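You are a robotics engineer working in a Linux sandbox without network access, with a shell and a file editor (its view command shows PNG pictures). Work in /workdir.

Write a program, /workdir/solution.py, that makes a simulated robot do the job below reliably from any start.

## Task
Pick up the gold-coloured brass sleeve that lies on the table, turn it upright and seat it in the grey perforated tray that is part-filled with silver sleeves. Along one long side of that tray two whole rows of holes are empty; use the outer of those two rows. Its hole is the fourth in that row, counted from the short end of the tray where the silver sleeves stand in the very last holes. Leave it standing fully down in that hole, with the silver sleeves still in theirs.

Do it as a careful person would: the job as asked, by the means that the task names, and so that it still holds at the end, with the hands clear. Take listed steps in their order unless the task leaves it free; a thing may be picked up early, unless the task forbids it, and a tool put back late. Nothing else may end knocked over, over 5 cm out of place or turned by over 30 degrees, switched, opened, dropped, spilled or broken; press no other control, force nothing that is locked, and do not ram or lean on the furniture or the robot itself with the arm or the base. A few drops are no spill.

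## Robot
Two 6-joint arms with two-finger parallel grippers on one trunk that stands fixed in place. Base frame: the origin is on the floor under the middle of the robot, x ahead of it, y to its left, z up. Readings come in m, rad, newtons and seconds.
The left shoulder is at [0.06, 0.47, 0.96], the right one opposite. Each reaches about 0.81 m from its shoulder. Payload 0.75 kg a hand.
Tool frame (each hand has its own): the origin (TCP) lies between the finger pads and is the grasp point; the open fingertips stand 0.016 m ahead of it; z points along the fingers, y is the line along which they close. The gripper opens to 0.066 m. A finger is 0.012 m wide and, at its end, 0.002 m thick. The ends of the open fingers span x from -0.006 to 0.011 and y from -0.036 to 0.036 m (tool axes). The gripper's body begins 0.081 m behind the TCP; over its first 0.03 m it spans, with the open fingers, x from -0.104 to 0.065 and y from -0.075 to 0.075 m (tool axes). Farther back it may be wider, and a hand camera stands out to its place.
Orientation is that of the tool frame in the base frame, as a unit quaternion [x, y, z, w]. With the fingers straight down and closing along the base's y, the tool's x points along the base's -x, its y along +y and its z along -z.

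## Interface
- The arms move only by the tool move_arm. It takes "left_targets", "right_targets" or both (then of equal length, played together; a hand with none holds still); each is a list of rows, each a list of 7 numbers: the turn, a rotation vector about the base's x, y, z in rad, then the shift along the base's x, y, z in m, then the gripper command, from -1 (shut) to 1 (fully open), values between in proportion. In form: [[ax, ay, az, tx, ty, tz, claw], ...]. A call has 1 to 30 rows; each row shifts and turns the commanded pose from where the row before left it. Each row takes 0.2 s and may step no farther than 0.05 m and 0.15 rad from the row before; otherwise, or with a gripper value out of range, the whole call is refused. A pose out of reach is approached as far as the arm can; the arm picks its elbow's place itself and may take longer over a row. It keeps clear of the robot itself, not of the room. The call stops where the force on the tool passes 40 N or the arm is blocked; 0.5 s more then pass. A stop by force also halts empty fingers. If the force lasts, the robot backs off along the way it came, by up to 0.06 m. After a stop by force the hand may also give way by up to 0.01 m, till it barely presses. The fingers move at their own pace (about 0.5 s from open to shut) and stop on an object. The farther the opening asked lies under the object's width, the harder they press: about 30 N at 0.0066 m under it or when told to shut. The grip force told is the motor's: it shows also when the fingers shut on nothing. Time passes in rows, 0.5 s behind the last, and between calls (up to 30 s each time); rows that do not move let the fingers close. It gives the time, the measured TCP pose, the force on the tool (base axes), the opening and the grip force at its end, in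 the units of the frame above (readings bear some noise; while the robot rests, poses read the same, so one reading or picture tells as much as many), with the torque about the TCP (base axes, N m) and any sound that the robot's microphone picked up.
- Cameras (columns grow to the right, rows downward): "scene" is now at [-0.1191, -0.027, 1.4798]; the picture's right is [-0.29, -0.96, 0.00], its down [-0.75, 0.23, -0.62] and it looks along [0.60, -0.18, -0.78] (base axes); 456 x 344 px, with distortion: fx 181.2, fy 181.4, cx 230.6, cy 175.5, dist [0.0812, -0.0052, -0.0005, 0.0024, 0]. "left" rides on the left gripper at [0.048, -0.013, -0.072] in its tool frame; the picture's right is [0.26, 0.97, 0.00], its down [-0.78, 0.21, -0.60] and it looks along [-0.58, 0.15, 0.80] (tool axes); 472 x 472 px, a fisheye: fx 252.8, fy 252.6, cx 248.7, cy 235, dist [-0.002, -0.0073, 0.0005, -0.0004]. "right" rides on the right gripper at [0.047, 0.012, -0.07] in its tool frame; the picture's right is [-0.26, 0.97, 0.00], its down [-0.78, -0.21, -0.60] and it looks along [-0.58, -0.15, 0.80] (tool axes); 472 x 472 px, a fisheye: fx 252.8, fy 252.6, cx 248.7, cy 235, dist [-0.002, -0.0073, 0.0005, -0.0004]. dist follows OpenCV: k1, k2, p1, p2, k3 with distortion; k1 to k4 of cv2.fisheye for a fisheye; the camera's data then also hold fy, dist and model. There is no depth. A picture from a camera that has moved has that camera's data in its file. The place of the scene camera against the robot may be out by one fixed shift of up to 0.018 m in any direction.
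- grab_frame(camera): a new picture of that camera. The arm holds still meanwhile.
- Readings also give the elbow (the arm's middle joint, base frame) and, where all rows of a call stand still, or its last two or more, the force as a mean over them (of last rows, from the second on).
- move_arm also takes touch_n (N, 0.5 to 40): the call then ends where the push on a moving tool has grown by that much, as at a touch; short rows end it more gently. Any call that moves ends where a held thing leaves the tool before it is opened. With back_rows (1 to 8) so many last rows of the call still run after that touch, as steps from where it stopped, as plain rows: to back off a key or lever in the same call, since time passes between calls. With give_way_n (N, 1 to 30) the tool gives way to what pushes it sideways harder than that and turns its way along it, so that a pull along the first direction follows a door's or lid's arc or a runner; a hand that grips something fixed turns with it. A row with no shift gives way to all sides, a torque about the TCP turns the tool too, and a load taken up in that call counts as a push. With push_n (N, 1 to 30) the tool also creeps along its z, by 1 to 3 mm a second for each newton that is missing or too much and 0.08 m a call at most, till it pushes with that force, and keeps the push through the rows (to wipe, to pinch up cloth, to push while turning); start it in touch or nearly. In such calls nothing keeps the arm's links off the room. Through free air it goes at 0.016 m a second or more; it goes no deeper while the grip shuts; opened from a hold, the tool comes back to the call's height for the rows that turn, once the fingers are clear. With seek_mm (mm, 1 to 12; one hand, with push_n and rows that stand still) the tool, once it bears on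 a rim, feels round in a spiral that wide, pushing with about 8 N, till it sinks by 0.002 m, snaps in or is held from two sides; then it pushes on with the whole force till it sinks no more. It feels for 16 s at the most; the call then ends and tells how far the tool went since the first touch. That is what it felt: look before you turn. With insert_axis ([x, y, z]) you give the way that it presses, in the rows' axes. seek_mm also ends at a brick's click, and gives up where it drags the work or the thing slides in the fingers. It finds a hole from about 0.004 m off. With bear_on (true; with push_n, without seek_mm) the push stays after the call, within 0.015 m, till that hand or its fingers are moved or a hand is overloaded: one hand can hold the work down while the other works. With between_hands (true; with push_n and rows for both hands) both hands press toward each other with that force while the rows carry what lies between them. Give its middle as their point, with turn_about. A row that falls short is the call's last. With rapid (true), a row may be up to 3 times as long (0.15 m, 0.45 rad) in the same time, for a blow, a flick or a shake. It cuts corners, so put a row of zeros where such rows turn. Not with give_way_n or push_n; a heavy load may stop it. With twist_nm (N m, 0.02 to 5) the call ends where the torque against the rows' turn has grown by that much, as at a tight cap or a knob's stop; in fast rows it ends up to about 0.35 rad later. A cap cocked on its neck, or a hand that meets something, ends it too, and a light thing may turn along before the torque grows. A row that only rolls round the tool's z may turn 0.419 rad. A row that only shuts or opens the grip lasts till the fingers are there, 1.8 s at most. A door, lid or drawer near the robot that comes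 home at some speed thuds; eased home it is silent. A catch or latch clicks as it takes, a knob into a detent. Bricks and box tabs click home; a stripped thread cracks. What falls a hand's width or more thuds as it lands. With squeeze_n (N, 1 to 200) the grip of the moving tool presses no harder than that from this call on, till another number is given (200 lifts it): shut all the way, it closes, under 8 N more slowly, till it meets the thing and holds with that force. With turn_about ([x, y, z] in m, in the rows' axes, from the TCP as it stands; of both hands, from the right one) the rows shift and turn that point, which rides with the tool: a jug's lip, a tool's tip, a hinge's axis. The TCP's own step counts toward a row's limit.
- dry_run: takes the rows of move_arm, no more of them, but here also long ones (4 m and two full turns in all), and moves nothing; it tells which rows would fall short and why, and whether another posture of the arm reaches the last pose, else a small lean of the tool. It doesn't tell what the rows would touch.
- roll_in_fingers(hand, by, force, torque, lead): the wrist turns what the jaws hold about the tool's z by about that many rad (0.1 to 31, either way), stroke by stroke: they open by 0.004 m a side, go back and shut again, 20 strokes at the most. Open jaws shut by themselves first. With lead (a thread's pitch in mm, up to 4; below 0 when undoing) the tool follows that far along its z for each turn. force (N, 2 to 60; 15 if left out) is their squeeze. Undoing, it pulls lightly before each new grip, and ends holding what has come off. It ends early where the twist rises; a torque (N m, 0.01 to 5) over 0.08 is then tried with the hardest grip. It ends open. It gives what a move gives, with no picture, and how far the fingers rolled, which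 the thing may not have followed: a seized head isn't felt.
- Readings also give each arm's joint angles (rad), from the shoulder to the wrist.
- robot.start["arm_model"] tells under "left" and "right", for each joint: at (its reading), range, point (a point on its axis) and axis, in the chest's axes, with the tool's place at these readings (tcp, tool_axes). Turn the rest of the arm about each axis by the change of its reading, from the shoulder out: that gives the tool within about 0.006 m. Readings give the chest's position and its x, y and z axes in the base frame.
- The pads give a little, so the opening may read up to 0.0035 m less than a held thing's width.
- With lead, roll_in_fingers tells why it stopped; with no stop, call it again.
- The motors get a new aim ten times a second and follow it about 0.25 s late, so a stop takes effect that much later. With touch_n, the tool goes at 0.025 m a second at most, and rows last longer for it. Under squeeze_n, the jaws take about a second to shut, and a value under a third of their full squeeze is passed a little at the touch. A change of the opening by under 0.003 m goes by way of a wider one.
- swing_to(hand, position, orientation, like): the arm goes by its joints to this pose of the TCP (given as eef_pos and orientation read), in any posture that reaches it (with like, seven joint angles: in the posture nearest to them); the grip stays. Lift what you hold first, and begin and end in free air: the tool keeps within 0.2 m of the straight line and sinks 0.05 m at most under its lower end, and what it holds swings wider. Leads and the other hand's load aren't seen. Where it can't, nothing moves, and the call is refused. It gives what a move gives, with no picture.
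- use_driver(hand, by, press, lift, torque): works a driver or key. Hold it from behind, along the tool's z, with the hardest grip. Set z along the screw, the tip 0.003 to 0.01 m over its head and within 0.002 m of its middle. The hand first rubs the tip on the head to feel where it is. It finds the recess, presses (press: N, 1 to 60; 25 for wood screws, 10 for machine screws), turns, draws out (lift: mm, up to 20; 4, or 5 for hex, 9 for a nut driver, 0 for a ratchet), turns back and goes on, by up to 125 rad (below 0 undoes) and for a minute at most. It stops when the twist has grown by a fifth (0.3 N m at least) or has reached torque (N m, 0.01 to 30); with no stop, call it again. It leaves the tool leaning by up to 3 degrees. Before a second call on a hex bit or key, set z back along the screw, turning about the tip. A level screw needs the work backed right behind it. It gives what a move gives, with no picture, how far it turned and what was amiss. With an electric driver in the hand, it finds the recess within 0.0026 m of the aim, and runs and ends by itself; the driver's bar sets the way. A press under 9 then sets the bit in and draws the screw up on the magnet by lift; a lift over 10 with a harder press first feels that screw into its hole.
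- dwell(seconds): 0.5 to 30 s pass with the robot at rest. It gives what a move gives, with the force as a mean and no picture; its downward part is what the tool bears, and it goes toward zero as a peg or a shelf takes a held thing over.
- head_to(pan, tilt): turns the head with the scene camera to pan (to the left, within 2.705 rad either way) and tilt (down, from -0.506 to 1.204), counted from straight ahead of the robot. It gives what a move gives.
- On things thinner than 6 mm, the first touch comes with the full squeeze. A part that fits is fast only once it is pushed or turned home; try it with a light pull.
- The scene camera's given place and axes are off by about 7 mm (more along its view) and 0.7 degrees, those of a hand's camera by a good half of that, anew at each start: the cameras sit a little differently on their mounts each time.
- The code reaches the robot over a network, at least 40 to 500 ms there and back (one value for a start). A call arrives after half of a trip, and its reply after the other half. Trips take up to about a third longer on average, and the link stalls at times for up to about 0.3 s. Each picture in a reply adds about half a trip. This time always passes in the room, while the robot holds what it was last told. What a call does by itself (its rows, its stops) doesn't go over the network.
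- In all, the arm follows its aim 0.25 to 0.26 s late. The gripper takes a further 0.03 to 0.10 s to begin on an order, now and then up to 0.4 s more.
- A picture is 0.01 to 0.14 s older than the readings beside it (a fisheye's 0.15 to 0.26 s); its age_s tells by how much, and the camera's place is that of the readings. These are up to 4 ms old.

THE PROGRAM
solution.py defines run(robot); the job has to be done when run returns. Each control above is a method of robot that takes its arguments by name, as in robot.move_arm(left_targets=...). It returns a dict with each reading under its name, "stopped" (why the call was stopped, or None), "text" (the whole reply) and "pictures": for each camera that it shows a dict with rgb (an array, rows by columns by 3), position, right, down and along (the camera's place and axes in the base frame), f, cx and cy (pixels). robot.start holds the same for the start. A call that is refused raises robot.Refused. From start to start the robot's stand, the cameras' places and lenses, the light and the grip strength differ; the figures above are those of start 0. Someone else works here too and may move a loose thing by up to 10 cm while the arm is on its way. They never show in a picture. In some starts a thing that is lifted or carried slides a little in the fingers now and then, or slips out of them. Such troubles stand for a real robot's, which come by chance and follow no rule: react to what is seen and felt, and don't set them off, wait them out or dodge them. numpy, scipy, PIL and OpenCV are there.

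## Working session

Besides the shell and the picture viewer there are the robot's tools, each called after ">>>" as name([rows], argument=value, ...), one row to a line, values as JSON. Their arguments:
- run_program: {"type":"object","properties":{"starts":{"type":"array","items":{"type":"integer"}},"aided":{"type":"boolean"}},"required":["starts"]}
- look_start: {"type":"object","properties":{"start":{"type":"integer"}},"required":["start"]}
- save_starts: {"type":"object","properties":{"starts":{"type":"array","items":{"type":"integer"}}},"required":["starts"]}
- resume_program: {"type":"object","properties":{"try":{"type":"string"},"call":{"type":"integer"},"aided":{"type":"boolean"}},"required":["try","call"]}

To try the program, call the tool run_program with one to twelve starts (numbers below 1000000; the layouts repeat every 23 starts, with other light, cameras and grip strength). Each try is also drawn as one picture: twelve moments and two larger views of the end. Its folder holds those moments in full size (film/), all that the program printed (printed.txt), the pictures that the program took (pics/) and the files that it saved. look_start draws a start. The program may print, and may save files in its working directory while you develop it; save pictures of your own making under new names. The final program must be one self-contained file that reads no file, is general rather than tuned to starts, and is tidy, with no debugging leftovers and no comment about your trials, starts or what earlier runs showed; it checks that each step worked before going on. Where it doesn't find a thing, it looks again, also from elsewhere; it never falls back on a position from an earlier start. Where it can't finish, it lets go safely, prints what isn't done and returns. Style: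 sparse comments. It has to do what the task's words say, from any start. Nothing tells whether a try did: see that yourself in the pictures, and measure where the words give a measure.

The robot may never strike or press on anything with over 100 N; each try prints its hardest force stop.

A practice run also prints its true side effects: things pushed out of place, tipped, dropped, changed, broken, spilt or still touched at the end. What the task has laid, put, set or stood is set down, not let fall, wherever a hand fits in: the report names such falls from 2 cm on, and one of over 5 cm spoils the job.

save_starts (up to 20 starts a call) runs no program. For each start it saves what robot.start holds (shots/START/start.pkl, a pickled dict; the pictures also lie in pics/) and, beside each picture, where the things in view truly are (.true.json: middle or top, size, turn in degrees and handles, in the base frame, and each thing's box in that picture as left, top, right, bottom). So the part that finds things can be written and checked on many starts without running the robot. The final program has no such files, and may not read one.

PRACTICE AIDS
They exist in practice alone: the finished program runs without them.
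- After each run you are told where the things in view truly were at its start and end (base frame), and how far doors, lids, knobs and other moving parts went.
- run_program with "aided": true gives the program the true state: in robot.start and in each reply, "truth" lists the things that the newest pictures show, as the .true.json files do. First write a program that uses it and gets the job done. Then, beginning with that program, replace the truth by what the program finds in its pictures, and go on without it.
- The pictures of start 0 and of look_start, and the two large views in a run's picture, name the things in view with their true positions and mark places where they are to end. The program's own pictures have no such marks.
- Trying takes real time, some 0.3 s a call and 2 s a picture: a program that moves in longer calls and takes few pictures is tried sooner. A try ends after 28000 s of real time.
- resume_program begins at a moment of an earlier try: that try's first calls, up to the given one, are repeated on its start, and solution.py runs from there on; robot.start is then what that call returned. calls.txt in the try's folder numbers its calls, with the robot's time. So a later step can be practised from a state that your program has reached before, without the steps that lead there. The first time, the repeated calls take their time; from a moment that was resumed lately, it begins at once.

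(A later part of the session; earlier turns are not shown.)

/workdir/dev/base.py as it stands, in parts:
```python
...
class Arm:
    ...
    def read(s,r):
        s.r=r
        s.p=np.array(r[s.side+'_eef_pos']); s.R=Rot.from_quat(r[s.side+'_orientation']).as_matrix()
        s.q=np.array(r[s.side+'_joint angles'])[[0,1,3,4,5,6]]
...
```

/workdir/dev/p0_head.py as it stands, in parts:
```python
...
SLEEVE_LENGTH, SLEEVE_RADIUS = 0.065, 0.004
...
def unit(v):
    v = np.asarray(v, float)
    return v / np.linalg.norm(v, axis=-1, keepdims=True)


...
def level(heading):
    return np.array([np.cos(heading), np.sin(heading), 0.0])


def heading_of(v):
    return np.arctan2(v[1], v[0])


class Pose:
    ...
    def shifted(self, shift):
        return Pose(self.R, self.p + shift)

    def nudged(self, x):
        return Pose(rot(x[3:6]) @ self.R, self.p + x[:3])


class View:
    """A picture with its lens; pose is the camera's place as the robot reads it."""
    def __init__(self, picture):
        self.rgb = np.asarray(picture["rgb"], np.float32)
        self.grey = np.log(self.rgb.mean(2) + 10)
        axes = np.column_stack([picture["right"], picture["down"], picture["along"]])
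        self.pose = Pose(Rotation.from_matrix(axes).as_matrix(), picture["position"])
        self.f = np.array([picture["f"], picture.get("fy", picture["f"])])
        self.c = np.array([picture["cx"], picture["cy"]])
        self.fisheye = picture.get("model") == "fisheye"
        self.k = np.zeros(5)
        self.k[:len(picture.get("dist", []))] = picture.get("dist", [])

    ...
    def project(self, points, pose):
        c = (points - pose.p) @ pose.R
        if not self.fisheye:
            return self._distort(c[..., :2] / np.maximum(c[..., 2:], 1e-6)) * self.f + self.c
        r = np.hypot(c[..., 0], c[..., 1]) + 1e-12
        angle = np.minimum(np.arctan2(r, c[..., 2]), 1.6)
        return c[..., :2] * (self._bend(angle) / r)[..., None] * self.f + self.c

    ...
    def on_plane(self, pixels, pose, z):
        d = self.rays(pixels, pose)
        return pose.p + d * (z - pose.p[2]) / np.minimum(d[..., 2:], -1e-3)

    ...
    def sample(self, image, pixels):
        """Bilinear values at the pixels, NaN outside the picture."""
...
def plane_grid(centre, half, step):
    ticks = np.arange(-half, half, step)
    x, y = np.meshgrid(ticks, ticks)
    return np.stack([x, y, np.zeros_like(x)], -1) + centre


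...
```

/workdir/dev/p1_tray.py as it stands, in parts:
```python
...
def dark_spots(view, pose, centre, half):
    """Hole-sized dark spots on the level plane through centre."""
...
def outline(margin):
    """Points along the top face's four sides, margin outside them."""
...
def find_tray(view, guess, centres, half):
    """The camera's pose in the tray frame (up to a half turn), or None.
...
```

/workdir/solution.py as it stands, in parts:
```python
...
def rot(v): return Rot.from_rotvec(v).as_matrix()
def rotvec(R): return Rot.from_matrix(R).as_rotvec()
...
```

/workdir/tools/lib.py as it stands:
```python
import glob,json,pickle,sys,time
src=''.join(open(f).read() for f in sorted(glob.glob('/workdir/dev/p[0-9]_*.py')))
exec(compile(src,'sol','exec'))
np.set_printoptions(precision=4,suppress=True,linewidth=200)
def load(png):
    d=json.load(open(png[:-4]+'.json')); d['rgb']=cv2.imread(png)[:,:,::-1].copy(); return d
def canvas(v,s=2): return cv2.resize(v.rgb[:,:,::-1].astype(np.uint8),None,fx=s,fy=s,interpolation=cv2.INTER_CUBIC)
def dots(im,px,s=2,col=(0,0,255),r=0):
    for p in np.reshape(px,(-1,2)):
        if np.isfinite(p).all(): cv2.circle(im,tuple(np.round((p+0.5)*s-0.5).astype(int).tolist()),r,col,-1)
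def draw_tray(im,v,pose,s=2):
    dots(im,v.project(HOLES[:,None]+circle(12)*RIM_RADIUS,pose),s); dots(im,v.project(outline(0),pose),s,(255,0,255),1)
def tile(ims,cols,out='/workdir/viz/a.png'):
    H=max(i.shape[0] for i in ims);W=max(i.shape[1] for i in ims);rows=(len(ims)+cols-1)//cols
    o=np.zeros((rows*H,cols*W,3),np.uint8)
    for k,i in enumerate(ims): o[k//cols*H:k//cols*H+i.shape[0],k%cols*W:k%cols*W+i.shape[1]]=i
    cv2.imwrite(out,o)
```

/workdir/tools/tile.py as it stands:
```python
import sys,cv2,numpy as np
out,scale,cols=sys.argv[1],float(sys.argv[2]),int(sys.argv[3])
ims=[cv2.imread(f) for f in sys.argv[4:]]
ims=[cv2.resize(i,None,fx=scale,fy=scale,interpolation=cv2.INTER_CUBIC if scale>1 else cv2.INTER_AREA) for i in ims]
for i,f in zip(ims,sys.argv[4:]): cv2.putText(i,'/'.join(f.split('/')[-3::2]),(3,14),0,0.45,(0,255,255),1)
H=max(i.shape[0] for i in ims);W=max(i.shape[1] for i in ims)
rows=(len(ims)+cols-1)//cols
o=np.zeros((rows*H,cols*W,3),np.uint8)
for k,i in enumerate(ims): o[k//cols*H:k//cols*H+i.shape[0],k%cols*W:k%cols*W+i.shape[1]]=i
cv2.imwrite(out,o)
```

View /workdir/viz/a.png

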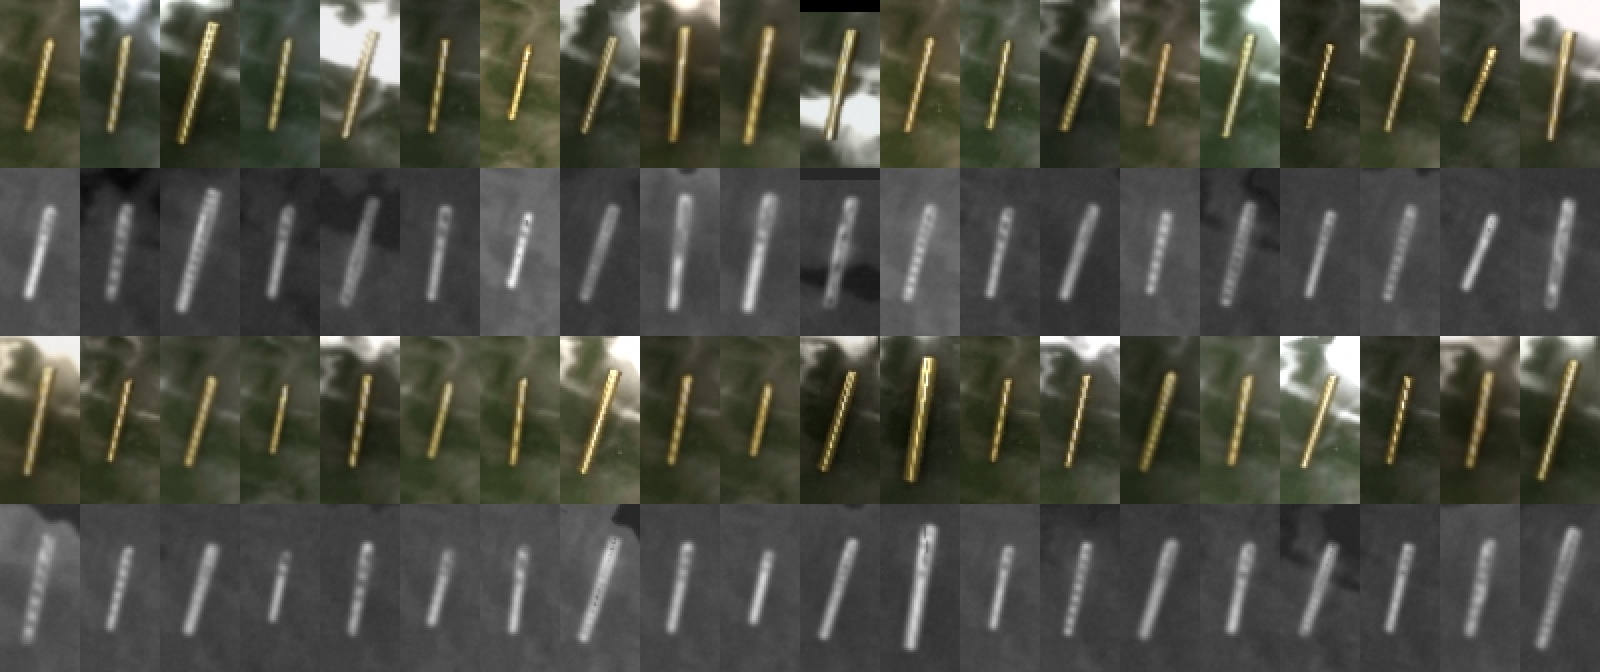

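```bash
cd /workdir; cat > dev/p2_sleeve.py <<'E'

# ---------------------------------------------------------------- the brass sleeve

def gold_map(view):
    """Yellowness of each pixel, with the camera's colour cast taken out."""
    rgb = view.rgb
    top, low = rgb.max(2), rgb.min(2)
    greys = rgb[(low > 70) & (top < 225) & (top - low < 0.25 * top)]
    if len(greys) > 500:
        rgb = rgb / np.median(greys / greys.mean(1, keepdims=True), axis=0)
    red, green, blue = np.moveaxis(rgb, 2, 0)
    return np.minimum(red, 1.15 * green) - blue - 0.5 * np.maximum(green - red, 0)


def lying_candidates(view, pose, centre, half):
    """Gold bars of the sleeve's size on the level plane through centre: (contrast, ends), best first."""
    step = 0.002
    grid = plane_grid(centre, half, step)
    flat = np.nan_to_num(view.sample(view.gold, view.project(grid, pose))).astype(np.float32)
    flat = cv2.morphologyEx(np.minimum(flat, 90), cv2.MORPH_TOPHAT, np.ones((11, 11), np.uint8))
    x, y = np.meshgrid(*[np.arange(-30, 31) * step] * 2)
    headings = np.arange(24) * np.pi / 24
    scores = []
    for heading in headings:
        along, across = x * np.cos(heading) + y * np.sin(heading), y * np.cos(heading) - x * np.sin(heading)

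        def mean(a, b, length, width):
            box = ((np.abs(along - a) <= length / 2) & (np.abs(across - b) <= width / 2)).astype(np.float32)
            return cv2.filter2D(flat, -1, box / box.sum())

        body = np.min([mean(a, 0, 0.016, 0.005) for a in (-0.017, 0, 0.017)], 0)
        around = [mean(0, b, 0.05, 0.005) for b in (-0.012, 0.012)] + [mean(a, 0, 0.012, 0.01) for a in (-0.048, 0.048)]
        scores.append(0.5 * (body + mean(0, 0, 0.06, 0.005)) - np.max(around, 0) - 2 * np.maximum(12 - body, 0))
    best, which = np.max(scores, 0), np.argmax(scores, 0)
    peaks = np.argwhere((best == ndimage.maximum_filter(best, 21)) & (best > 12))
    found = [(best[r, c], grid[r, c] + np.outer([-0.5, 0.5], level(headings[which[r, c]])) * SLEEVE_LENGTH)
             for r, c in peaks]
    return sorted(found, key=lambda f: -f[0])


def strip(view, pose, ends, image, along, across):
    """The image on a flat strip that runs along the sleeve and faces the camera, and the strip's pixels."""
    axis = unit(ends[1] - ends[0])
    side = unit(np.cross(axis, ends.mean(0) - pose.p))
    pixels = view.project(ends[0] + along[:, None, None] * axis + across[None, :, None] * side, pose)
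    return view.sample(image, pixels), side


def crossings(profile, level_, start):
    """Where the profile first sinks under the level on either side of start (None if it never does)."""
    found = []
    for way in (-1, 1):
        i = start
        while 0 <= i + way < len(profile) and profile[i + way] >= level_:
            i += way
        j = i + way
        ok = 0 <= j < len(profile) and np.isfinite(profile[j])
        found.append(i + way * (profile[i] - level_) / (profile[i] - profile[j] + 1e-9) if ok else None)
    return found


def trace_sleeve(view, pose, ends, reach):
    """Find the sleeve within reach of where it is expected; gives its two ends as pixels, or None."""
    step = 0.00025
    length = np.linalg.norm(ends[1] - ends[0])
    along = np.arange(0.1, 0.9, 0.02) * length
    across = np.arange(-reach - 0.012, reach + 0.012, step)
    values, side = strip(view, pose, ends, view.gold, along, across)
    values = np.clip(np.nan_to_num(values), 0, 60)
    body = ndimage.uniform_filter1d(values, 28, axis=1)
    ridge = body - np.maximum(np.roll(body, 36, 1), np.roll(body, -36, 1))
    offsets = np.arange(-int(reach / step), int(reach / step) + 1, 2) + len(across) // 2
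    first, last = np.meshgrid(offsets, offsets, indexing="ij")
    columns = np.round(first[..., None] + (last - first)[..., None] * along / length).astype(int)
    score = ridge[np.arange(len(along)), columns].mean(-1)
    i, j = np.unravel_index(np.argmax(score), score.shape)
    if score[i, j] < 8:
        return None
    ends = ends + np.outer(across[[offsets[i], offsets[j]]], side)

    across = np.arange(-0.011, 0.011, step)
    values, side = strip(view, pose, ends, view.gold, along, across)
    centres = []
    for part in np.array_split(np.arange(len(along)), 8):
        profile = values[part].mean(0)
        core = profile[np.abs(across) < 0.0035]
        back = max(profile[:12].mean(), profile[-12:].mean())
        if np.isfinite(profile).all() and np.median(core) - back > 10:
            mask = np.clip((profile - back) / (np.median(core) - back) * 2 - 0.4, 0, 1) * (np.abs(across) < 0.008)
            filled = np.minimum(np.maximum.accumulate(mask), np.maximum.accumulate(mask[::-1])[::-1])
            centres.append((along[part].mean(), (filled * across).sum() / filled.sum(), filled.sum() * step))
    if len(centres) < 3:
        return None
    at, centre, width = np.array(centres).T
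    line = least_squares(lambda x: x[0] + (x[1] - x[0]) * at / length - centre, np.zeros(2),
                         loss="cauchy", f_scale=0.0002, x_scale=0.001).x
    ends = ends + np.outer(line, side)

    along = np.arange(-0.025, length + 0.025, step)
    values, _ = strip(view, pose, ends, view.gold, along, np.arange(-0.003, 0.0031, 0.0005))
    profile = ndimage.gaussian_filter1d(values.mean(1), 1.0)
    middle = (along > 0.2 * length) & (along < 0.8 * length)
    body, back = np.nanmedian(profile[middle]), np.nanpercentile(profile, 15)
    on = ndimage.binary_closing(profile > back + 0.35 * (body - back), np.ones(17))
    runs, _ = ndimage.label(on)
    if not on[middle].any():
        return None
    run = np.flatnonzero(runs == np.bincount(runs[middle & on]).argmax())
    tips = []
    for index, way in ((run[0], -1), (run[-1], 1)):
        near = np.clip(index + way * np.arange(-16, 17), 0, len(along) - 1)
        inner, outer = np.median(profile[near[:10]]), np.median(profile[near[-8:]])
        share = np.clip((profile[near[8:-8]] - outer) / max(inner - outer, 1e-6), 0, 1)
        tips.append(along[near[8]] + way * (share.sum() - 0.5) * step)
    view.width = np.median(width); view.line_score = score[i, j]
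    if not np.isfinite(tips).all():
        return None
    return view.project(ends[0] + np.outer(tips, unit(ends[1] - ends[0])), pose)


def lying_sleeve(view, pose, ends, reach=0.008):
    """The ends of the lying sleeve; its known length gives the distance."""
    for _ in range(2):
        pixels = trace_sleeve(view, pose, ends, reach)
        if pixels is None:
            return None
        flat = view.on_plane(pixels, pose, pose.p[2] - 1.0) - pose.p
        axis = unit(flat[1] - flat[0])
        # An end face that is turned to the camera lengthens the outline.
        extra = sum(max(0.0, -way * (ray @ axis) / np.linalg.norm(np.cross(ray, axis))) for way, ray in zip((-1, 1), flat))
        slant = sum(max(0.0, way * (ray @ axis) / np.linalg.norm(np.cross(ray, axis))) for way, ray in zip((-1, 1), flat))
        seen = SLEEVE_LENGTH + 0.8 * SLEEVE_RADIUS * (extra + slant)
        ends = pose.p + flat * seen / np.linalg.norm(flat[1] - flat[0])
        ends = ends.mean(0) + np.outer([-0.5, 0.5], axis) * SLEEVE_LENGTH
        reach = 0.003
    return ends

E
python3 - <<'E'
import re
s=open('/workdir/dev/p0_head.py').read()
s=s.replace('''        axes = np.column_stack([picture["right"]''','''        self.gold = gold_map(self)
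        axes = np.column_stack([picture["right"]''')
open('/workdir/dev/p0_head.py','w').write(s)
E
cat > /tmp/t.py <<'E'
exec(open('tools/lib.py').read())
for s in range(0,40,2):
    T={t['name']:t for t in json.load(open(f'shots/{s}/pics/000_left.true.json'))['things']}
    c=np.array(T['brass sleeve']['centre'])
    out=[]
    for cam in ('left','right','scene'):
        v=View(load(f'shots/{s}/pics/000_{cam}.png'))
        t=time.time()
        f=lying_candidates(v,v.pose,np.array([0.42,0.0,0.784]),0.35)
        o=[(round(float(a)),np.round((e.mean(0)-c)[:2]*1e3).astype(int).tolist()) for a,e in f[:3]]
        if f and cam=='left':
            e=lying_sleeve(v,v.pose,f[0][1])
            o.append(None if e is None else (np.round((e.mean(0)-c)*1e3).astype(int).tolist(),round(v.width*1e3,1)))
        out.append(o)
    print(s,out,round(time.time()-t,1))
for n in ('007','010','045'):
    v=View(load(f'runs/004_start0/pics/{n}_left.png'))
    f=lying_candidates(v,v.pose,np.array([0.42,0.0,0.784]),0.35); print(lying_sleeve(v,v.pose,f[0][1]).ravel(),v.width)
E
python3 /tmp/t.py
```

```text
0 [[(38, [-12, 7]), (31, [196, 45]), (30, [200, -31]), ([-15, 7, -6], np.float64(7.8))], [(26, [-10, 13]), (14, [330, -111]), (13, [128, -255])], [(21, [22, 5])]] 2.7
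2 [[(47, [380, -143]), (37, [12, -9]), (12, [138, -181]), None], [], [(16, [12, 15])]] 1.8
4 [[(29, [0, 5]), (16, [216, -7]), (13, [232, 75]), ([3, 6, -1], np.float64(8.3))], [(36, [-12, -33]), (16, [264, -261]), (16, [260, -231])], [(29, [-6, -5])]] 2.8
6 [[(38, [4, -1]), (36, [330, -227]), (22, [270, 45]), ([-12, -3, 22], np.float64(7.9))], [(30, [330, -289]), (28, [330, -227]), (25, [14, -1])], [(25, [20, 5]), (17, [330, -247])]] 2.5
8 [[(34, [196, 85]), (31, [210, 5]), (29, [-16, -3]), ([147, 72, 68], np.float64(10.9))], [(31, [-6, 15]), (14, [170, -221]), (13, [266, -253])], [(15, [4, 13])]] 2.4
10 [[(33, [12, 11]), (21, [232, 79]), (14, [208, 39]), ([4, 10, -3], np.float64(8.4))], [(30, [0, -19])], [(20, [8, 15]), (15, [186, -271])]] 2.2
12 [[(38, [20, -11]), (23, [82, 215]), (21, [256, -365]), ([4, -11, 23], np.float64(7.5))], [(26, [4, -9])], [(22, [8, 13])]] 1.7
14 [[(31, [-10, 13]), ([-8, 13, 5], np.float64(9.0))], [(21, [-14, -21]), (13, [264, -245])], [(20, [8, 15])]] 2.0
16 [[(30, [2, 7]), (17, [234, -39]), (13, [232, 83]), ([8, 8, 1], np.float64(7.6))], [(28, [14, -11])], [(27, [380, -113]), (22, [24, 11]), (14, [272, -25])]] 2.0
18 [[(52, [-26, -13]), (35, [2, -175]), (14, [194, -33]), ([-21, -11, -15], np.float64(8.5))], [(51, [-6, 21]), (22, [182, -137]), (18, [156, -229])], [(23, [10, -5]), (13, [380, -129])]] 2.6
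20 [[(24, [234, -29]), (23, [234, 13]), (22, [252, 57]), None], [(25, [32, 15]), (19, [-104, -231]), (17, [170, -245])], [(21, [246, -21]), (21, [244, 17]), (15, [216, 75])]] 3.1
22 [[(41, [0, 7]), ([1, 7, 8], np.float64(8.9))], [(18, [162, -431]), (13, [192, -409]), (12, [168, -499])], [(20, [16, 5])]] 3.1
24 [[(27, [2, 1]), (23, [226, -39]), (20, [240, 3]), ([-3, 2, 18], np.float64(9.1))], [(30, [10, -25])], [(18, [8, -3])]] 3.7
26 [[(36, [6, 15]), (21, [234, 97]), (20, [236, -23]), ([4, 15, -3], np.float64(7.9))], [(32, [-12, 41]), (14, [236, -211]), (14, [240, 75])], [(19, [10, 3])]] 2.9
28 [[(34, [-2, 3]), (26, [210, -29]), (24, [204, 9]), ([-8, 2, 1], np.float64(8.5))], [(33, [-12, -1]), (16, [156, -233]), (12, [66, -293])], [(17, [4, 15])]] 2.7
30 [[(33, [-4, 13]), (22, [228, -45]), ([-5, 11, 16], np.float64(7.9))], [(36, [-16, 13]), (15, [-60, -359]), (13, [-60, -281])], [(18, [34, 17]), (16, [284, -19]), (16, [274, 99])]] 2.6
32 [[(35, [-6, -11]), (19, [212, -65]), (18, [224, -25]), ([-13, -11, 1], np.float64(7.9))], [], [(21, [-4, 5]), (14, [232, -35])]] 2.2
34 [[(39, [-12, 5]), (16, [218, -33]), (16, [60, -263]), ([-9, 6, 1], np.float64(8.4))], [(43, [-12, -3]), (16, [150, -239]), (15, [58, -297])], [(29, [18, 1]), (19, [380, -123]), (18, [224, -255])]] 1.9
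36 [[(41, [-2, 5]), ([-2, 4, 2], np.float64(8.4))], [(30, [0, 23]), (16, [262, -205]), (15, [262, -247])], [(26, [18, 1])]] 2.1
38 [[(31, [212, -67]), (28, [222, -25]), (28, [-10, -21]), ([296, -84, -97], np.float64(11.6))], [(29, [-24, -23]), (19, [418, 175]), (14, [258, -399])], [(23, [224, 71]), (22, [240, -289]), (19, [2, -1])]] 1.8
[0.4019 0.1112 0.7729 0.4667 0.1159 0.7729] 0.008161602076143026
[0.4055 0.1127 0.7728 0.4703 0.1175 0.7728] 0.007910603657364845
[0.4058 0.1126 0.7712 0.4706 0.1175 0.7712] 0.007497201906517148
```

```bash
cd /workdir; cat > /tmp/t.py <<'E'
exec(open('tools/lib.py').read())
import matplotlib
rows=[]
for s in range(0,40):
    T={t['name']:t for t in json.load(open(f'shots/{s}/pics/000_left.true.json'))['things']}
    c=np.array(T['brass sleeve']['centre'])
    for cam in ('left','right'):
        v=View(load(f'shots/{s}/pics/000_{cam}.png'))
        f=lying_candidates(v,v.pose,np.array([0.42,0.0,0.784]),0.35)
        for a,e in f:
            if a<18: continue
            val,_=strip(v,v.pose,e,v.rgb,np.linspace(0.008,0.057,20),np.linspace(-0.002,0.002,5))
            g,_=strip(v,v.pose,e,v.gold,np.linspace(0.008,0.057,20),np.linspace(-0.002,0.002,5))
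            m=np.nanmedian(val.reshape(-1,3),0)
            px=v.project(e.mean(0),v.pose).astype(int)+30
            crop=np.pad(v.rgb[:,:,::-1].astype(np.uint8),((30,30),(30,30),(0,0)))[px[1]-30:px[1]+30,px[0]-30:px[0]+30]
            rows.append((np.linalg.norm((e.mean(0)-c)[:2])<0.06,a,m,np.nanmedian(g),crop,s,cam))
pickle.dump(rows,open('/tmp/rows.pkl','wb'))
for t in (True,False):
    r=[x for x in rows if x[0]==t]
    print(t,len(r),'score',np.percentile([x[1] for x in r],[0,5,50,95,100]),'gold',np.percentile([x[3] for x in r],[0,5,50,95,100]),'sat',np.percentile([x[3]/x[2][0] for x in r],[0,5,50,75,90,95,100]))
r=sorted([x for x in rows if not x[0]],key=lambda x:-x[3]/x[2][0])[:40]
ims=[]
for x in r:
    im=cv2.resize(x[4],None,fx=2,fy=2); cv2.putText(im,'%d %.2f'%(x[1],x[3]/x[2][0]),(2,12),0,0.45,(255,0,255),1); ims.append(im)
tile(ims,10)
E
sed -i '/import matplotlib/d' /tmp/t.py; python3 /tmp/t.py; python3 -c "import matplotlib; print('mpl')"
```

```text
True 74 score [20.8693 22.9272 32.811  45.0176 51.9595] gold [30.8311 37.9609 49.6953 64.3214 71.0081] sat [0.1906 0.2874 0.3578 0.4043 0.4316 0.4478 0.4885]
False 81 score [18.1049 18.2814 22.0628 31.0439 47.0973] gold [-51.9254  -0.4156  15.0343  45.2303  49.7243] sat [-0.5908 -0.0126  0.0729  0.11    0.2036  0.2368  0.2931]Traceback (most recent call last):
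  File "<string>", line 1, in <module>
    import matplotlib; print('mpl')
    ^^^^^^^^^^^^^^^^^
ModuleNotFoundError: No module named 'matplotlib'
```

View /workdir/viz/a.png

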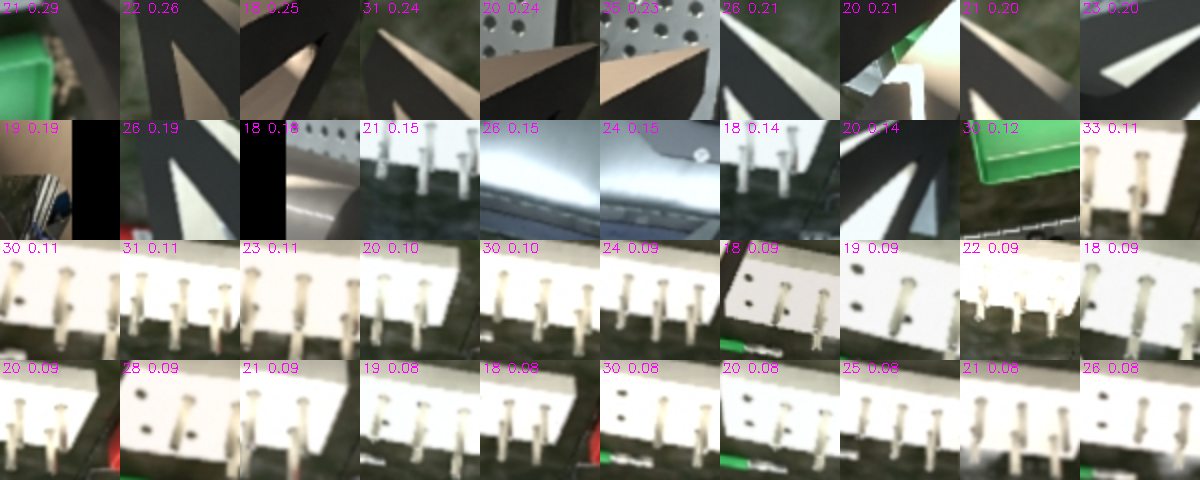

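```bash
cd /workdir; python3 - <<'E'
s=open('dev/p2_sleeve.py').read()
old=s[s.index("    found = [(best[r, c], grid"):s.index("def strip(")]
new='''    found = []
    for r, c in peaks:
        ends = grid[r, c] + np.outer([-0.5, 0.5], level(headings[which[r, c]])) * SLEEVE_LENGTH
        core = np.linspace(0.008, 0.057, 20), np.linspace(-0.002, 0.002, 5)
        gold, red = (np.nan_to_num(strip(view, pose, ends, image, *core)[0]) for image in (view.gold, view.rgb[..., 0]))
        saturation = np.median(gold) / (np.median(red) + 1)
        if saturation > 0.15:
            found.append((best[r, c] * min(saturation / 0.3, 1.0) ** 2, ends))
    return sorted(found, key=lambda f: -f[0])


'''
s=s.replace(old,new)
open('dev/p2_sleeve.py','w').write(s)
E
cat > dev/p3_arm.py <<'E'

# ---------------------------------------------------------------- the arms

REAL_JOINTS = [0, 1, 3, 4, 5, 6]
FULL_OPENING = 0.066


def tool_axes(heading, tilt, camera_up):
    """Fingers leaning from straight down towards the heading, closing level."""
    z = np.sin(tilt) * level(heading) - np.cos(tilt) * UP
    x = (np.cos(tilt) * level(heading) + np.sin(tilt) * UP) * (1 if camera_up else -1)
    return np.column_stack([x, np.cross(z, x), z])


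class Chain:
    """An arm's kinematics, from the model that the robot tells."""

    def __init__(self, start, side):
        model = start["arm_model"][side]
        chest = Pose(Rotation.from_matrix(np.transpose(start["chest axes"])).as_matrix(), start["chest position"])
        self.at, self.range = (np.array(model[key])[REAL_JOINTS] for key in ("at", "range"))
        self.points = chest(np.array(model["point"])[REAL_JOINTS])
        self.axes = unit(np.array(model["axis"])[REAL_JOINTS]) @ chest.R.T
        self.tool = chest @ Pose(Rotation.from_matrix(np.transpose(model["tool_axes"])).as_matrix(), model["tcp"])
        self.shoulder = self.points[1]

    def links(self, q):
        moved, points, axes = Pose(), [], []
        for point, axis, turn in zip(self.points, self.axes, rot(self.axes * (q - self.at)[:, None])):
            points.append(moved(point))
            axes.append(moved.R @ axis)
            moved = moved @ Pose(turn, point - turn @ point)
        return moved @ self.tool, np.array(points), np.array(axes)

    def forward(self, q):
        return self.links(q)[0]

    def inverse(self, goal, q):
        """Joint angles for the goal near q, and what is left of the error."""
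        for _ in range(50):
            tool, points, axes = self.links(q)
            error = np.r_[goal.p - tool.p, 0.2 * rotvec(goal.R @ tool.R.T)]
            if np.linalg.norm(error) < 1e-6:
                break
            J = np.vstack([np.cross(axes, tool.p - points).T, 0.2 * axes.T])
            step = J.T @ np.linalg.solve(J @ J.T + 1e-6 * np.eye(6), error)
            q = np.clip(q + step / max(1.0, np.abs(step).max() / 0.3), *self.range.T)
        return q, np.linalg.norm(error)


class Arm:
    def __init__(self, robot, side):
        self.robot, self.side = robot, side
        self.chain = Chain(robot.start, side)
        self.read(robot.start)
        self.aim, self.claw = self.pose, 1.0

    def read(self, reply):
        get = lambda name: np.array(reply[f"{self.side}_{name}"])
        self.pose = Pose(Rotation.from_quat(get("orientation")).as_matrix(), get("eef_pos"))
        self.q = self.chain.inverse(self.pose, get("joint angles")[REAL_JOINTS])[0]
        self.force, self.opening = get("force"), float(get("opening"))
        self.stopped = reply["stopped"]
        self.reply = reply

    def look(self):
        return View(self.robot.grab_frame(camera=self.side)["pictures"][self.side])

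    def follow(self, poses, rest=0, **options):
        """Send the commanded pose through the poses, one row each."""
        rows, last = [], self.aim
        for pose in list(poses) + [poses[-1]] * rest:
            rows.append([float(v) for v in (*rotvec(pose.R @ last.R.T), *(pose.p - last.p), self.claw)])
            last = pose
        self.aim = last
        for i in range(0, len(rows), 30):
            self.read(self.robot.move_arm(**{f"{self.side}_targets": rows[i:i + 30]}, **options))
            if self.stopped:
                self.aim = self.pose
                break

    def glide(self, goal, pace=0.025, **options):
        shift, turn = goal.p - self.aim.p, rotvec(goal.R @ self.aim.R.T)
        n = int(max(1, np.ceil(np.linalg.norm(shift) / pace), np.ceil(np.linalg.norm(turn) / 0.12)))
        self.follow([self.aim.nudged(np.r_[shift, turn] * (i + 1) / n) for i in range(n)], **options)

    def reach(self, goal, tries=2, **options):
        """Move so that the read pose, not the commanded one, comes to the goal."""
        for _ in range(tries):
            self.glide(self.aim.nudged(np.r_[goal.p - self.pose.p, rotvec(goal.R @ self.pose.R.T)]), **options)

    def swing(self, q_goal):
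        """Move along a straight line in joint space."""
        q = self.chain.inverse(self.aim, self.q)[0]
        n = int(np.ceil(np.abs(q_goal - q).max() / 0.02)) + 1
        poses, last = [], self.aim
        for s in np.linspace(0, 1, n)[1:]:
            pose = self.chain.forward(q + s * (q_goal - q))
            if s == 1 or np.linalg.norm(pose.p - last.p) > 0.02 or np.linalg.norm(rotvec(pose.R @ last.R.T)) > 0.09:
                poses.append(pose)
                last = pose
        self.follow(poses)

    def grip(self, opening, rest=3, **options):
        self.claw = float(np.clip(2 * opening / FULL_OPENING - 1, -1, 1))
        self.follow([self.aim], rest, **options)

E
cat > dev/log.py <<'E'
import pickle
class Log:
    def __init__(s,robot):
        s.r=robot; s.log=[('start',{},robot.start)]; s.start=robot.start; s.Refused=robot.Refused
    def __getattr__(s,n):
        def f(**k):
            r=getattr(s.r,n)(**k); s.log.append((n,k,r)); return r
        return f
    def save(s): pickle.dump(s.log,open('log.pkl','wb'))
def truth(r,name):
    return [t for t in r['truth'] if t['name']==name]
def show(tag,a):
    print(tag,len(a.robot.log)-1,'p',a.pose.p,'err',np.round((a.pose.p-a.aim.p)*1e3,1),'dq',np.round((a.q-a.chain.inverse(a.aim,a.q)[0])*1e3),'F',a.force,'op',a.opening,a.stopped)
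E
cat > dev/e2.py <<'E'
def run(robot):
    np.set_printoptions(precision=4,suppress=True,linewidth=200)
    robot=Log(robot)
    try:
        L=Arm(robot,'left');R=Arm(robot,'right')
        b=np.array(truth(robot.start,'brass sleeve')[0]['centre']); h=np.array(truth(robot.start,'front row tray hole')[0]['top'])+[0,0,0.031]
        tilt=np.radians(32); G=np.array([0.001,0,0.0125])
        ends=b+np.outer([-.5,.5],[0.065,0,0])
        def grasp(ends,up):
            a=unit(ends[1]-ends[0]); Rm=tool_axes(heading_of(a),tilt,True)
            return Pose(Rm,ends[0]+0.014*a+UP*up-Rm@G)
        q,e=L.chain.inverse(grasp(ends,0.12),np.array([1,0.5,1.5,-0.7,0.8,-1.7]))
        L.swing(q); show('hover',L)
        L.claw=0.0
        for up in (0.06,0.03,0.015):
            v=L.look()
            f=lying_candidates(v,v.pose,ends.mean(0),0.15)
            e=f[0][1]
            if (e[1]-e[0])[0]<0: e=e[::-1]
            ends=lying_sleeve(v,v.pose,e); print('ends',ends.ravel(),v.width)
            L.reach(grasp(ends,up),tries=2); show('up',L)
        for i in range(8):
            v=L.look(); e=lying_sleeve(v,v.pose,ends)
            if e is not None: print('   in tool',np.round(L.pose.inv()(e).ravel()*1e3,1),'gap',(L.pose(G)-e[0])*1e3)
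            L.glide(L.aim.shifted(-UP*0.004)); show('down',L)
        L.look()
        L.grip(0,rest=4); show('grip',L); print(L.reply['left_grasp_force'])
        L.look()
        L.glide(L.aim.shifted(UP*0.08)); show('lift',L)
        L.look()
        hd=heading_of(h-L.chain.shoulder)
        Rm=tool_axes(hd,np.pi/2-tilt,False)
        goal=Pose(Rm,h+UP*(0.051+0.03)-Rm@G)
        q1,e=L.chain.inverse(goal,np.array([1,0.8,0.8,0,0.5,0])); print(q1,e)
        mid=Pose(tool_axes(hd,np.radians(45),False),[b[0]-0.04,b[1]-0.03,0.92])
        qm,e=L.chain.inverse(mid,np.array([1,0.8,0.8,0,0.5,0])); print(qm,e)
        R.glide(Pose(tool_axes(0.9,0.1,False),h+[-0.06,-0.14,0.12])); show('R',R)
        L.swing(qm); show('mid',L); L.look()
        L.swing(q1); show('over',L); L.reach(goal); show('over',L)
        L.look(); R.look(); robot.grab_frame(camera='scene')
    finally:
        robot.save()
E
cat dev/p[0-3]*.py dev/log.py dev/e2.py > solution.py
```

```text
(no output)
```

>>> run_program(starts=[0], aided=true)

```text
start 0: the program ran to its end; ended at 40 s after 41 calls; force stops 1, the hardest at 40 N; side effects: brass sleeve is still touched; picture: runs/005_start0/film.png
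truly, at the start (base frame, m): brass sleeve middle [0.438, 0.099, 0.784], turned -90.0 degrees; front row tray hole top [0.415, -0.194, 0.782], turned -90.0 degrees; metal sleeve middle [0.481, -0.084, 0.814], turned 94.0 degrees; metal sleeve middle [0.503, -0.061, 0.814], turned -82.0 degrees; metal sleeve middle [0.459, -0.106, 0.814], turned -67.0 degrees; metal sleeve middle [0.503, -0.084, 0.814], turned -59.0 degrees; metal sleeve middle [0.481, -0.106, 0.814], turned 117.0 degrees; metal sleeve middle [0.459, -0.128, 0.814], turned -44.0 degrees; metal sleeve middle [0.481, -0.128, 0.814], turned 140.0 degrees; metal sleeve middle [0.459, -0.15, 0.814], turned -21.0 degrees; part-filled sleeve tray middle [0.47, -0.15, 0.796], turned -90.0 degrees; metal sleeve middle [0.459, -0.172, 0.814], turned 2.0 degrees; metal sleeve middle [0.503, -0.15, 0.814], turned 10.0 degrees; metal sleeve middle [0.622, 0.054, 0.818], turned 30.0 degrees; metal sleeve middle [0.622, 0.09, 0.818], turned -10.0 degrees; metal sleeve middle [0.481, -0.172, 0.814], turned 163.0 degrees
truly, at the end (base frame, m): brass sleeve middle [0.402, -0.204, 0.862], turned 15.0 degrees; front row tray hole top [0.415, -0.194, 0.782], turned -90.0 degrees; metal sleeve middle [0.459, -0.194, 0.814], turned 25.0 degrees; metal sleeve middle [0.459, -0.172, 0.814], turned 2.0 degrees; metal sleeve middle [0.459, -0.216, 0.814], turned 48.0 degrees; metal sleeve middle [0.459, -0.15, 0.814], turned -21.0 degrees; metal sleeve middle [0.481, -0.194, 0.814], turned -174.0 degrees; metal sleeve middle [0.481, -0.172, 0.814], turned 163.0 degrees; metal sleeve middle [0.481, -0.216, 0.814], turned -151.0 degrees; metal sleeve middle [0.459, -0.128, 0.814], turned -44.0 degrees; metal sleeve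 middle [0.459, -0.261, 0.814], turned 71.0 degrees; metal sleeve middle [0.481, -0.239, 0.814], turned -128.0 degrees; part-filled sleeve tray middle [0.47, -0.15, 0.796], turned -90.0 degrees; metal sleeve middle [0.481, -0.128, 0.814], turned 140.0 degrees; metal sleeve middle [0.503, -0.194, 0.814], turned 56.0 degrees; metal sleeve middle [0.459, -0.106, 0.814], turned -67.0 degrees
8.  43. -72.] F [-0.6  1.7  5.3] op 0.0331 None
   in tool [-20.5  -2.2  15.9  34.3  -2.   50.8] gap [16.4087 -0.6209 14.4002]
down 15 p [0.4212 0.1129 0.7934] err [-0.4  2.7  8.6] dq [ -3. -16. -18.  70.  43. -74.] F [ 0.  -1.3  6.6] op 0.0331 None
   in tool [-17.9  -2.3  12.7  36.9  -2.   47.6] gap [15.9672 -0.7408 10.315 ]
down 17 p [0.4213 0.1127 0.7931] err [-0.3  2.5 12.3] dq [ -2. -25. -15.  70.  46. -75.] F [-7.5  6.7 13.4] op 0.0334 None
   in tool [-17.6  -2.4  12.1  37.   -2.2  47.3] gap [16.0118 -0.8721  9.7992]
down 19 p [0.4216 0.112  0.7931] err [ 0.   1.8 16.3] dq [ -1. -32. -17.  74.  53. -79.] F [-7.9  8.1 18.3] op 0.034 None
   in tool [-17.6  -3.3  12.2  36.9  -3.   47.6] gap [15.9864 -1.7375  9.921 ]
down 21 p [0.4218 0.1117 0.7931] err [ 0.2  1.5 20.3] dq [  1. -41. -15.  75.  58. -78.] F [-9.8  7.  21.5] op 0.0345 None
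   in tool [-17.8  -3.5  11.9  36.6  -3.   47.5] gap [16.2892 -1.7955  9.8343]
down 23 p [0.4221 0.1115 0.7931] err [ 0.5  1.3 24.3] dq [  2. -49. -13.  76.  62. -84.] F [-13.4  12.3  26.4] op 0.035 None
   in tool [-17.8  -3.7  12.   36.4  -3.3  47.8] gap [16.2079 -1.995   9.9686]
down 25 p [0.4231 0.1106 0.7932] err [ 1.5  0.4 28.4] dq [  2. -57. -14.  75.  65. -81.] F [-16.3  12.6  30.8] op 0.035 None
   in tool [-18.4  -4.9  11.4  35.6  -4.4  47.6] gap [17.0549 -3.0564  9.9748]
down 27 p [0.4225 0.1098 0.7934] err [0. 0. 0.] dq [0. 0. 0. 0. 0. 0.] F [-1.9  2.3 -0.5] op 0.0349 stopped in row 1 (left hand): the force on the tool passed its limit at 40 N (the readings are from after the stop); the commanded pose is now the measured one
grip 29 p [0.4226 0.1098 0.7934] err [0.1 0.  0. ] dq [-0.  0. -0.  0. -0. -0.] F [ 1.5 -4.8  0. ] op 0.0063 None
29.8
lift 31 p [0.4205 0.1127 0.8564] err [ -2.    2.9 -17. ] dq [-2. 31.  5.  1. -8.  1.] F [-1.5  1.4 -9.6] op 0.0063 None
[ 1.0797  0.9776  0.8321  0.0002  0.3204 -0.0009] 3.805275832617329e-09
[ 0.7944  0.2817  1.893   0.7891  0.2841 -0.9741] 6.366206981089722e-09
R 33 p [ 0.3542 -0.3346  0.9384] err [-0.8 -0.6  5.4] dq [-13.  -9.  -9.  22.  22. -21.] F [4.2 2.2 5.9] op 0.0659 None
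mid 34 p [0.3988 0.0663 0.9079] err [  0.8  -2.7 -12.1] dq [  10.   36.  -40. -171.   32.  184.] F [ 13.2 -12.8  -4.9] op 0.0063 None
over 36 p [ 0.4136 -0.1838  0.8987] err [ 3.3  1.3 -2.8] dq [ -1.  22. -57. -42.  76.  49.] F [-14.6  29.9   0.4] op 0.0063 None
over 38 p [ 0.4081 -0.1835  0.8805] err [  2.6   1.4 -32.1] dq [  1.  66. -64. -79.  72.  90.] F [ 16.4 -31.4  -4.9] op 0.0063 None
```

```bash
cd /workdir; head -12 runs/005_start0/printed.txt | cut -c1-170; p=runs/005_start0/pics; ls $p/*.png | tr '\n' ' '; f=($(ls $p/*_left.png)); n=${#f[@]}; python3 tools/tile.py viz/a.png 1.15 3 ${f[6]} ${f[n-4]} ${f[n-3]} ${f[n-2]} ${f[n-1]} $(ls $p/*_right.png | tail -1)
```

```text
hover 2 p [0.4111 0.1021 0.9016] err [ -0.9   3.1 -12.5] dq [ -4.  40. -37.  36.  56. -30.] F [ 11.9 -18.2  -2.9] op 0.0662 None
ends [0.4038 0.1129 0.7711 0.4686 0.1172 0.7711] 0.008369484450668097
up 5 p [0.4083 0.115  0.8392] err [-2.2  2.4  8. ] dq [ -0. -15. -14.  50.  42. -61.] F [-3.7  4.7  4.2] op 0.0331 None
ends [0.4095 0.1149 0.7716 0.4742 0.1207 0.7716] 0.00554237375035882
up 8 p [0.4166 0.1142 0.8113] err [-4.1  2.8  5.1] dq [  1. -12. -12.  65.  42. -69.] F [-9.4 14.1  3.1] op 0.0331 None
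ends [0.4117 0.1137 0.773  0.4764 0.1194 0.773 ] 0.007261744933202863
up 11 p [0.4198 0.1136 0.798 ] err [-1.8  3.4  5.2] dq [ -3.  -8. -22.  81.  48. -86.] F [-1.7  0.4  4.3] op 0.0331 None
   in tool [-19.5   0.7  17.1  35.6   1.4  51.5] gap [14.8473  2.0355 14.7763]
down 13 p [0.4212 0.1129 0.7969] err [-0.4  2.7  8.1] dq [ -3. -14. -18.  68.  43. -72.] F [-0.6  1.7  5.3] op 0.0331 None
   in tool [-20.5  -2.2  15.9  34.3  -2.   50.8] gap [16.4087 -0.6209 14.4002]
down 15 p [0.4212 0.1129 0.7934] err [-0.4  2.7  8.6] dq [ -3. -16. -18.  70.  43. -74.] F [ 0.  -1.3  6.6] op 0.0331 None
   in tool [-17.9  -2.3  12.7  36.9  -2.   47.6] gap [15.9672 -0.7408 10.315 ]
runs/005_start0/pics/000_left.png runs/005_start0/pics/000_right.png runs/005_start0/pics/000_scene.png runs/005_start0/pics/004_left.png runs/005_start0/pics/007_left.png runs/005_start0/pics/011_left.png runs/005_start0/pics/014_left.png runs/005_start0/pics/016_left.png runs/005_start0/pics/018_left.png runs/005_start0/pics/021_left.png runs/005_start0/pics/023_left.png runs/005_start0/pics/025_left.png runs/005_start0/pics/027_left.png runs/005_start0/pics/029_left.png runs/005_start0/pics/032_left.png runs/005_start0/pics/034_left.png runs/005_start0/pics/036_left.png runs/005_start0/pics/041_left.png runs/005_start0/pics/045_left.png runs/005_start0/pics/046_right.png runs/005_start0/pics/048_scene.png 
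```

View /workdir/viz/a.png

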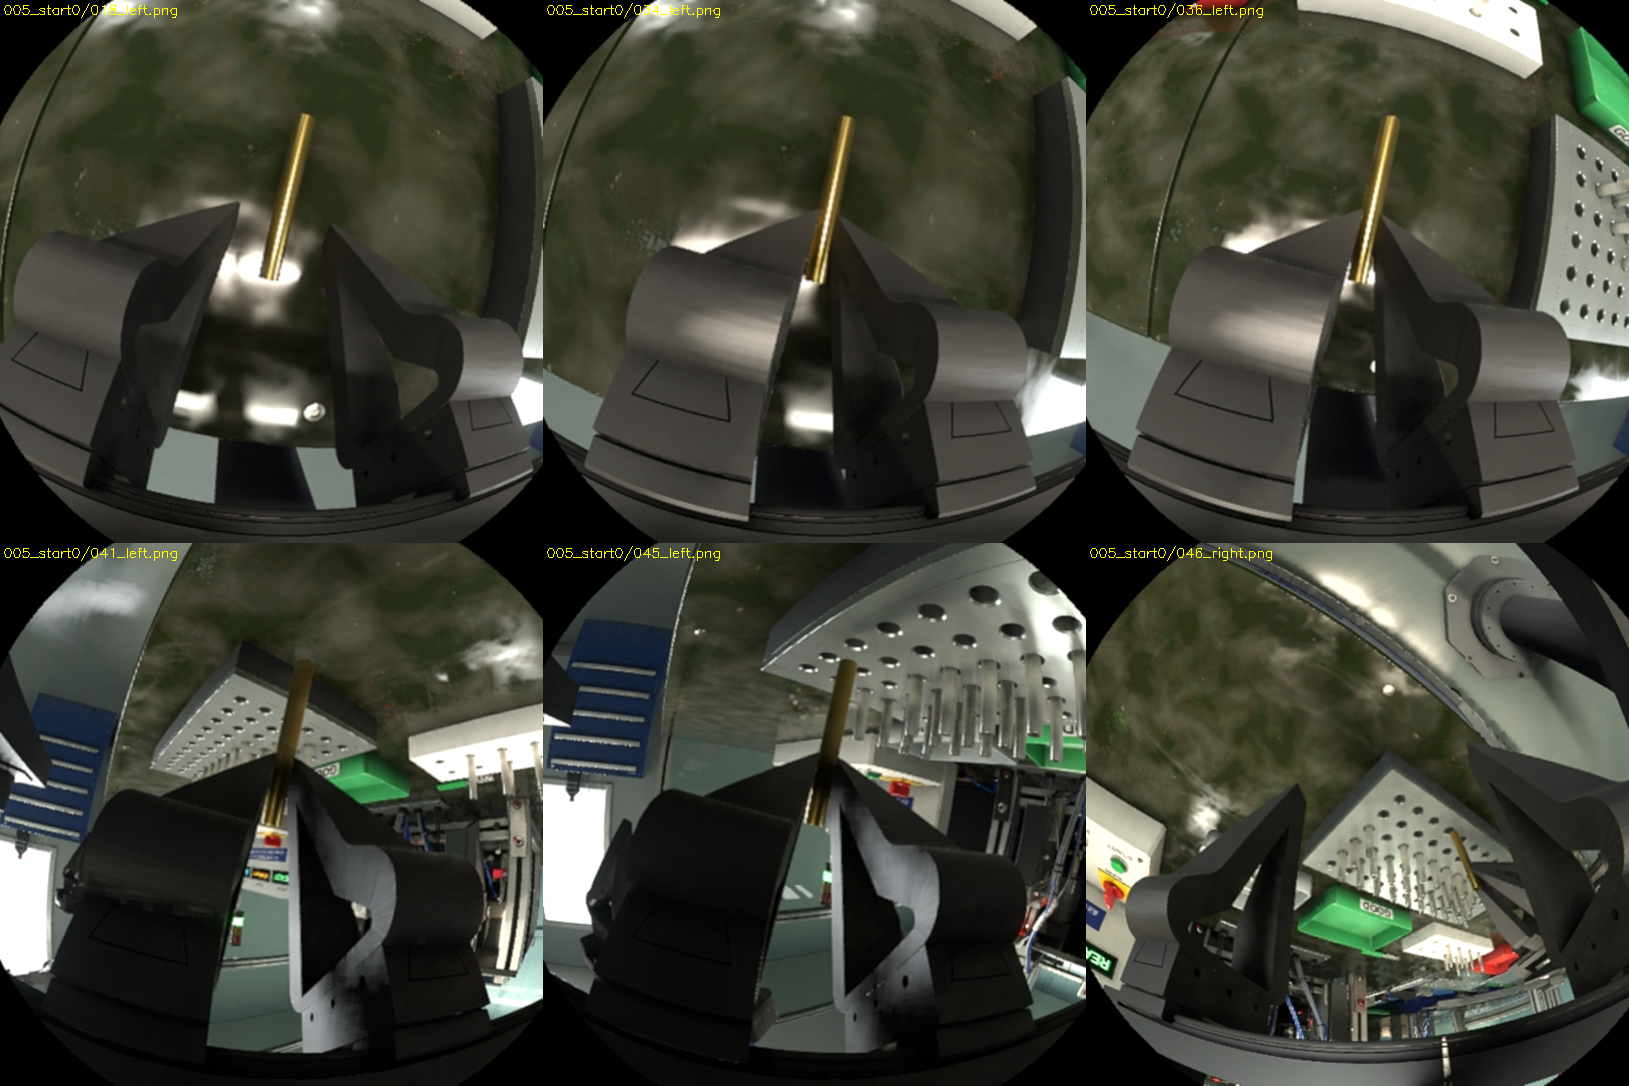

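```bash
cd /workdir; cat > /tmp/t.py <<'E'
exec(open('tools/lib.py').read())
ims=[]
for n in ('041_left','045_left','046_right','036_left'):
    v=View(load(f'runs/005_start0/pics/{n}.png'))
    p=find_tray(v,v.pose,[np.array([0.47,-0.15,0.813+d]) for d in (-0.02,0,0.02)],0.2)
    im=canvas(v,1.6)
    print(n,getattr(v,'options',None))
    if p is not None:
        tr=v.pose@p.inv()
        if tr.R[1,0]<0: tr=tr@Pose(rot(UP*np.pi))
        print(v.count,tr.p,np.round(np.degrees(rotvec(tr.R@rot(UP*np.pi/2).T)),1),v.rim)
        draw_tray(im,v,p,1.6)
    sp=dark_spots(v,v.pose,np.array([0.47,-0.15,0.813]),0.2)
    dots(im,v.project(sp,v.pose),1.6,(0,255,0),1)
    ims.append(im[:520])
tile(ims[:2]+[ims[2]],3)
E
python3 /tmp/t.py
```

```text
041_left [(np.float64(2.347100257873535), np.float32(0.8537478)), (np.float64(1.2060049772262573), np.float32(0.13642433)), (np.float64(0.8750304460525513), np.float32(0.07644784))]
27 [ 0.479  -0.1492  0.8081] [-1.7  4.4  2.4] (array([-0.0014,  0.1163]), np.float64(0.13978855736253018))
045_left [(np.float64(1.1259971857070923), np.float32(0.5)), (np.float64(0.7536717653274536), np.float32(0.0025561491)), (np.float64(0.6707085371017456), np.float32(0.092718795))]
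20 [ 0.4744 -0.1424  0.8014] [0.1 4.4 2.2] (array([-0.0008, -0.0097]), np.float64(0.27510239927726193))
046_right [(np.float64(3.049558401107788), np.float32(1.0)), (np.float64(1.7366482019424438), np.float32(0.04012089)), (np.float64(1.6039527654647827), np.float32(0.0025685627))]
29 [ 0.4794 -0.1388  0.8078] [ 1.5 -0.3 -1.6] (array([-0.0009,  0.0844]), np.float64(0.22172876005103348))
036_left [(np.float64(1.580315113067627), np.float32(0.33333334)), (np.float64(0.9443045258522034), np.float32(0.29490998)), (np.float64(0.902579665184021), np.float32(0.32515153))]
20 [ 0.4935 -0.1295  0.8034] [-0.7  2.1  4.6] (array([-0.0007, -0.2765]), np.float64(0.11456316646630668))
```

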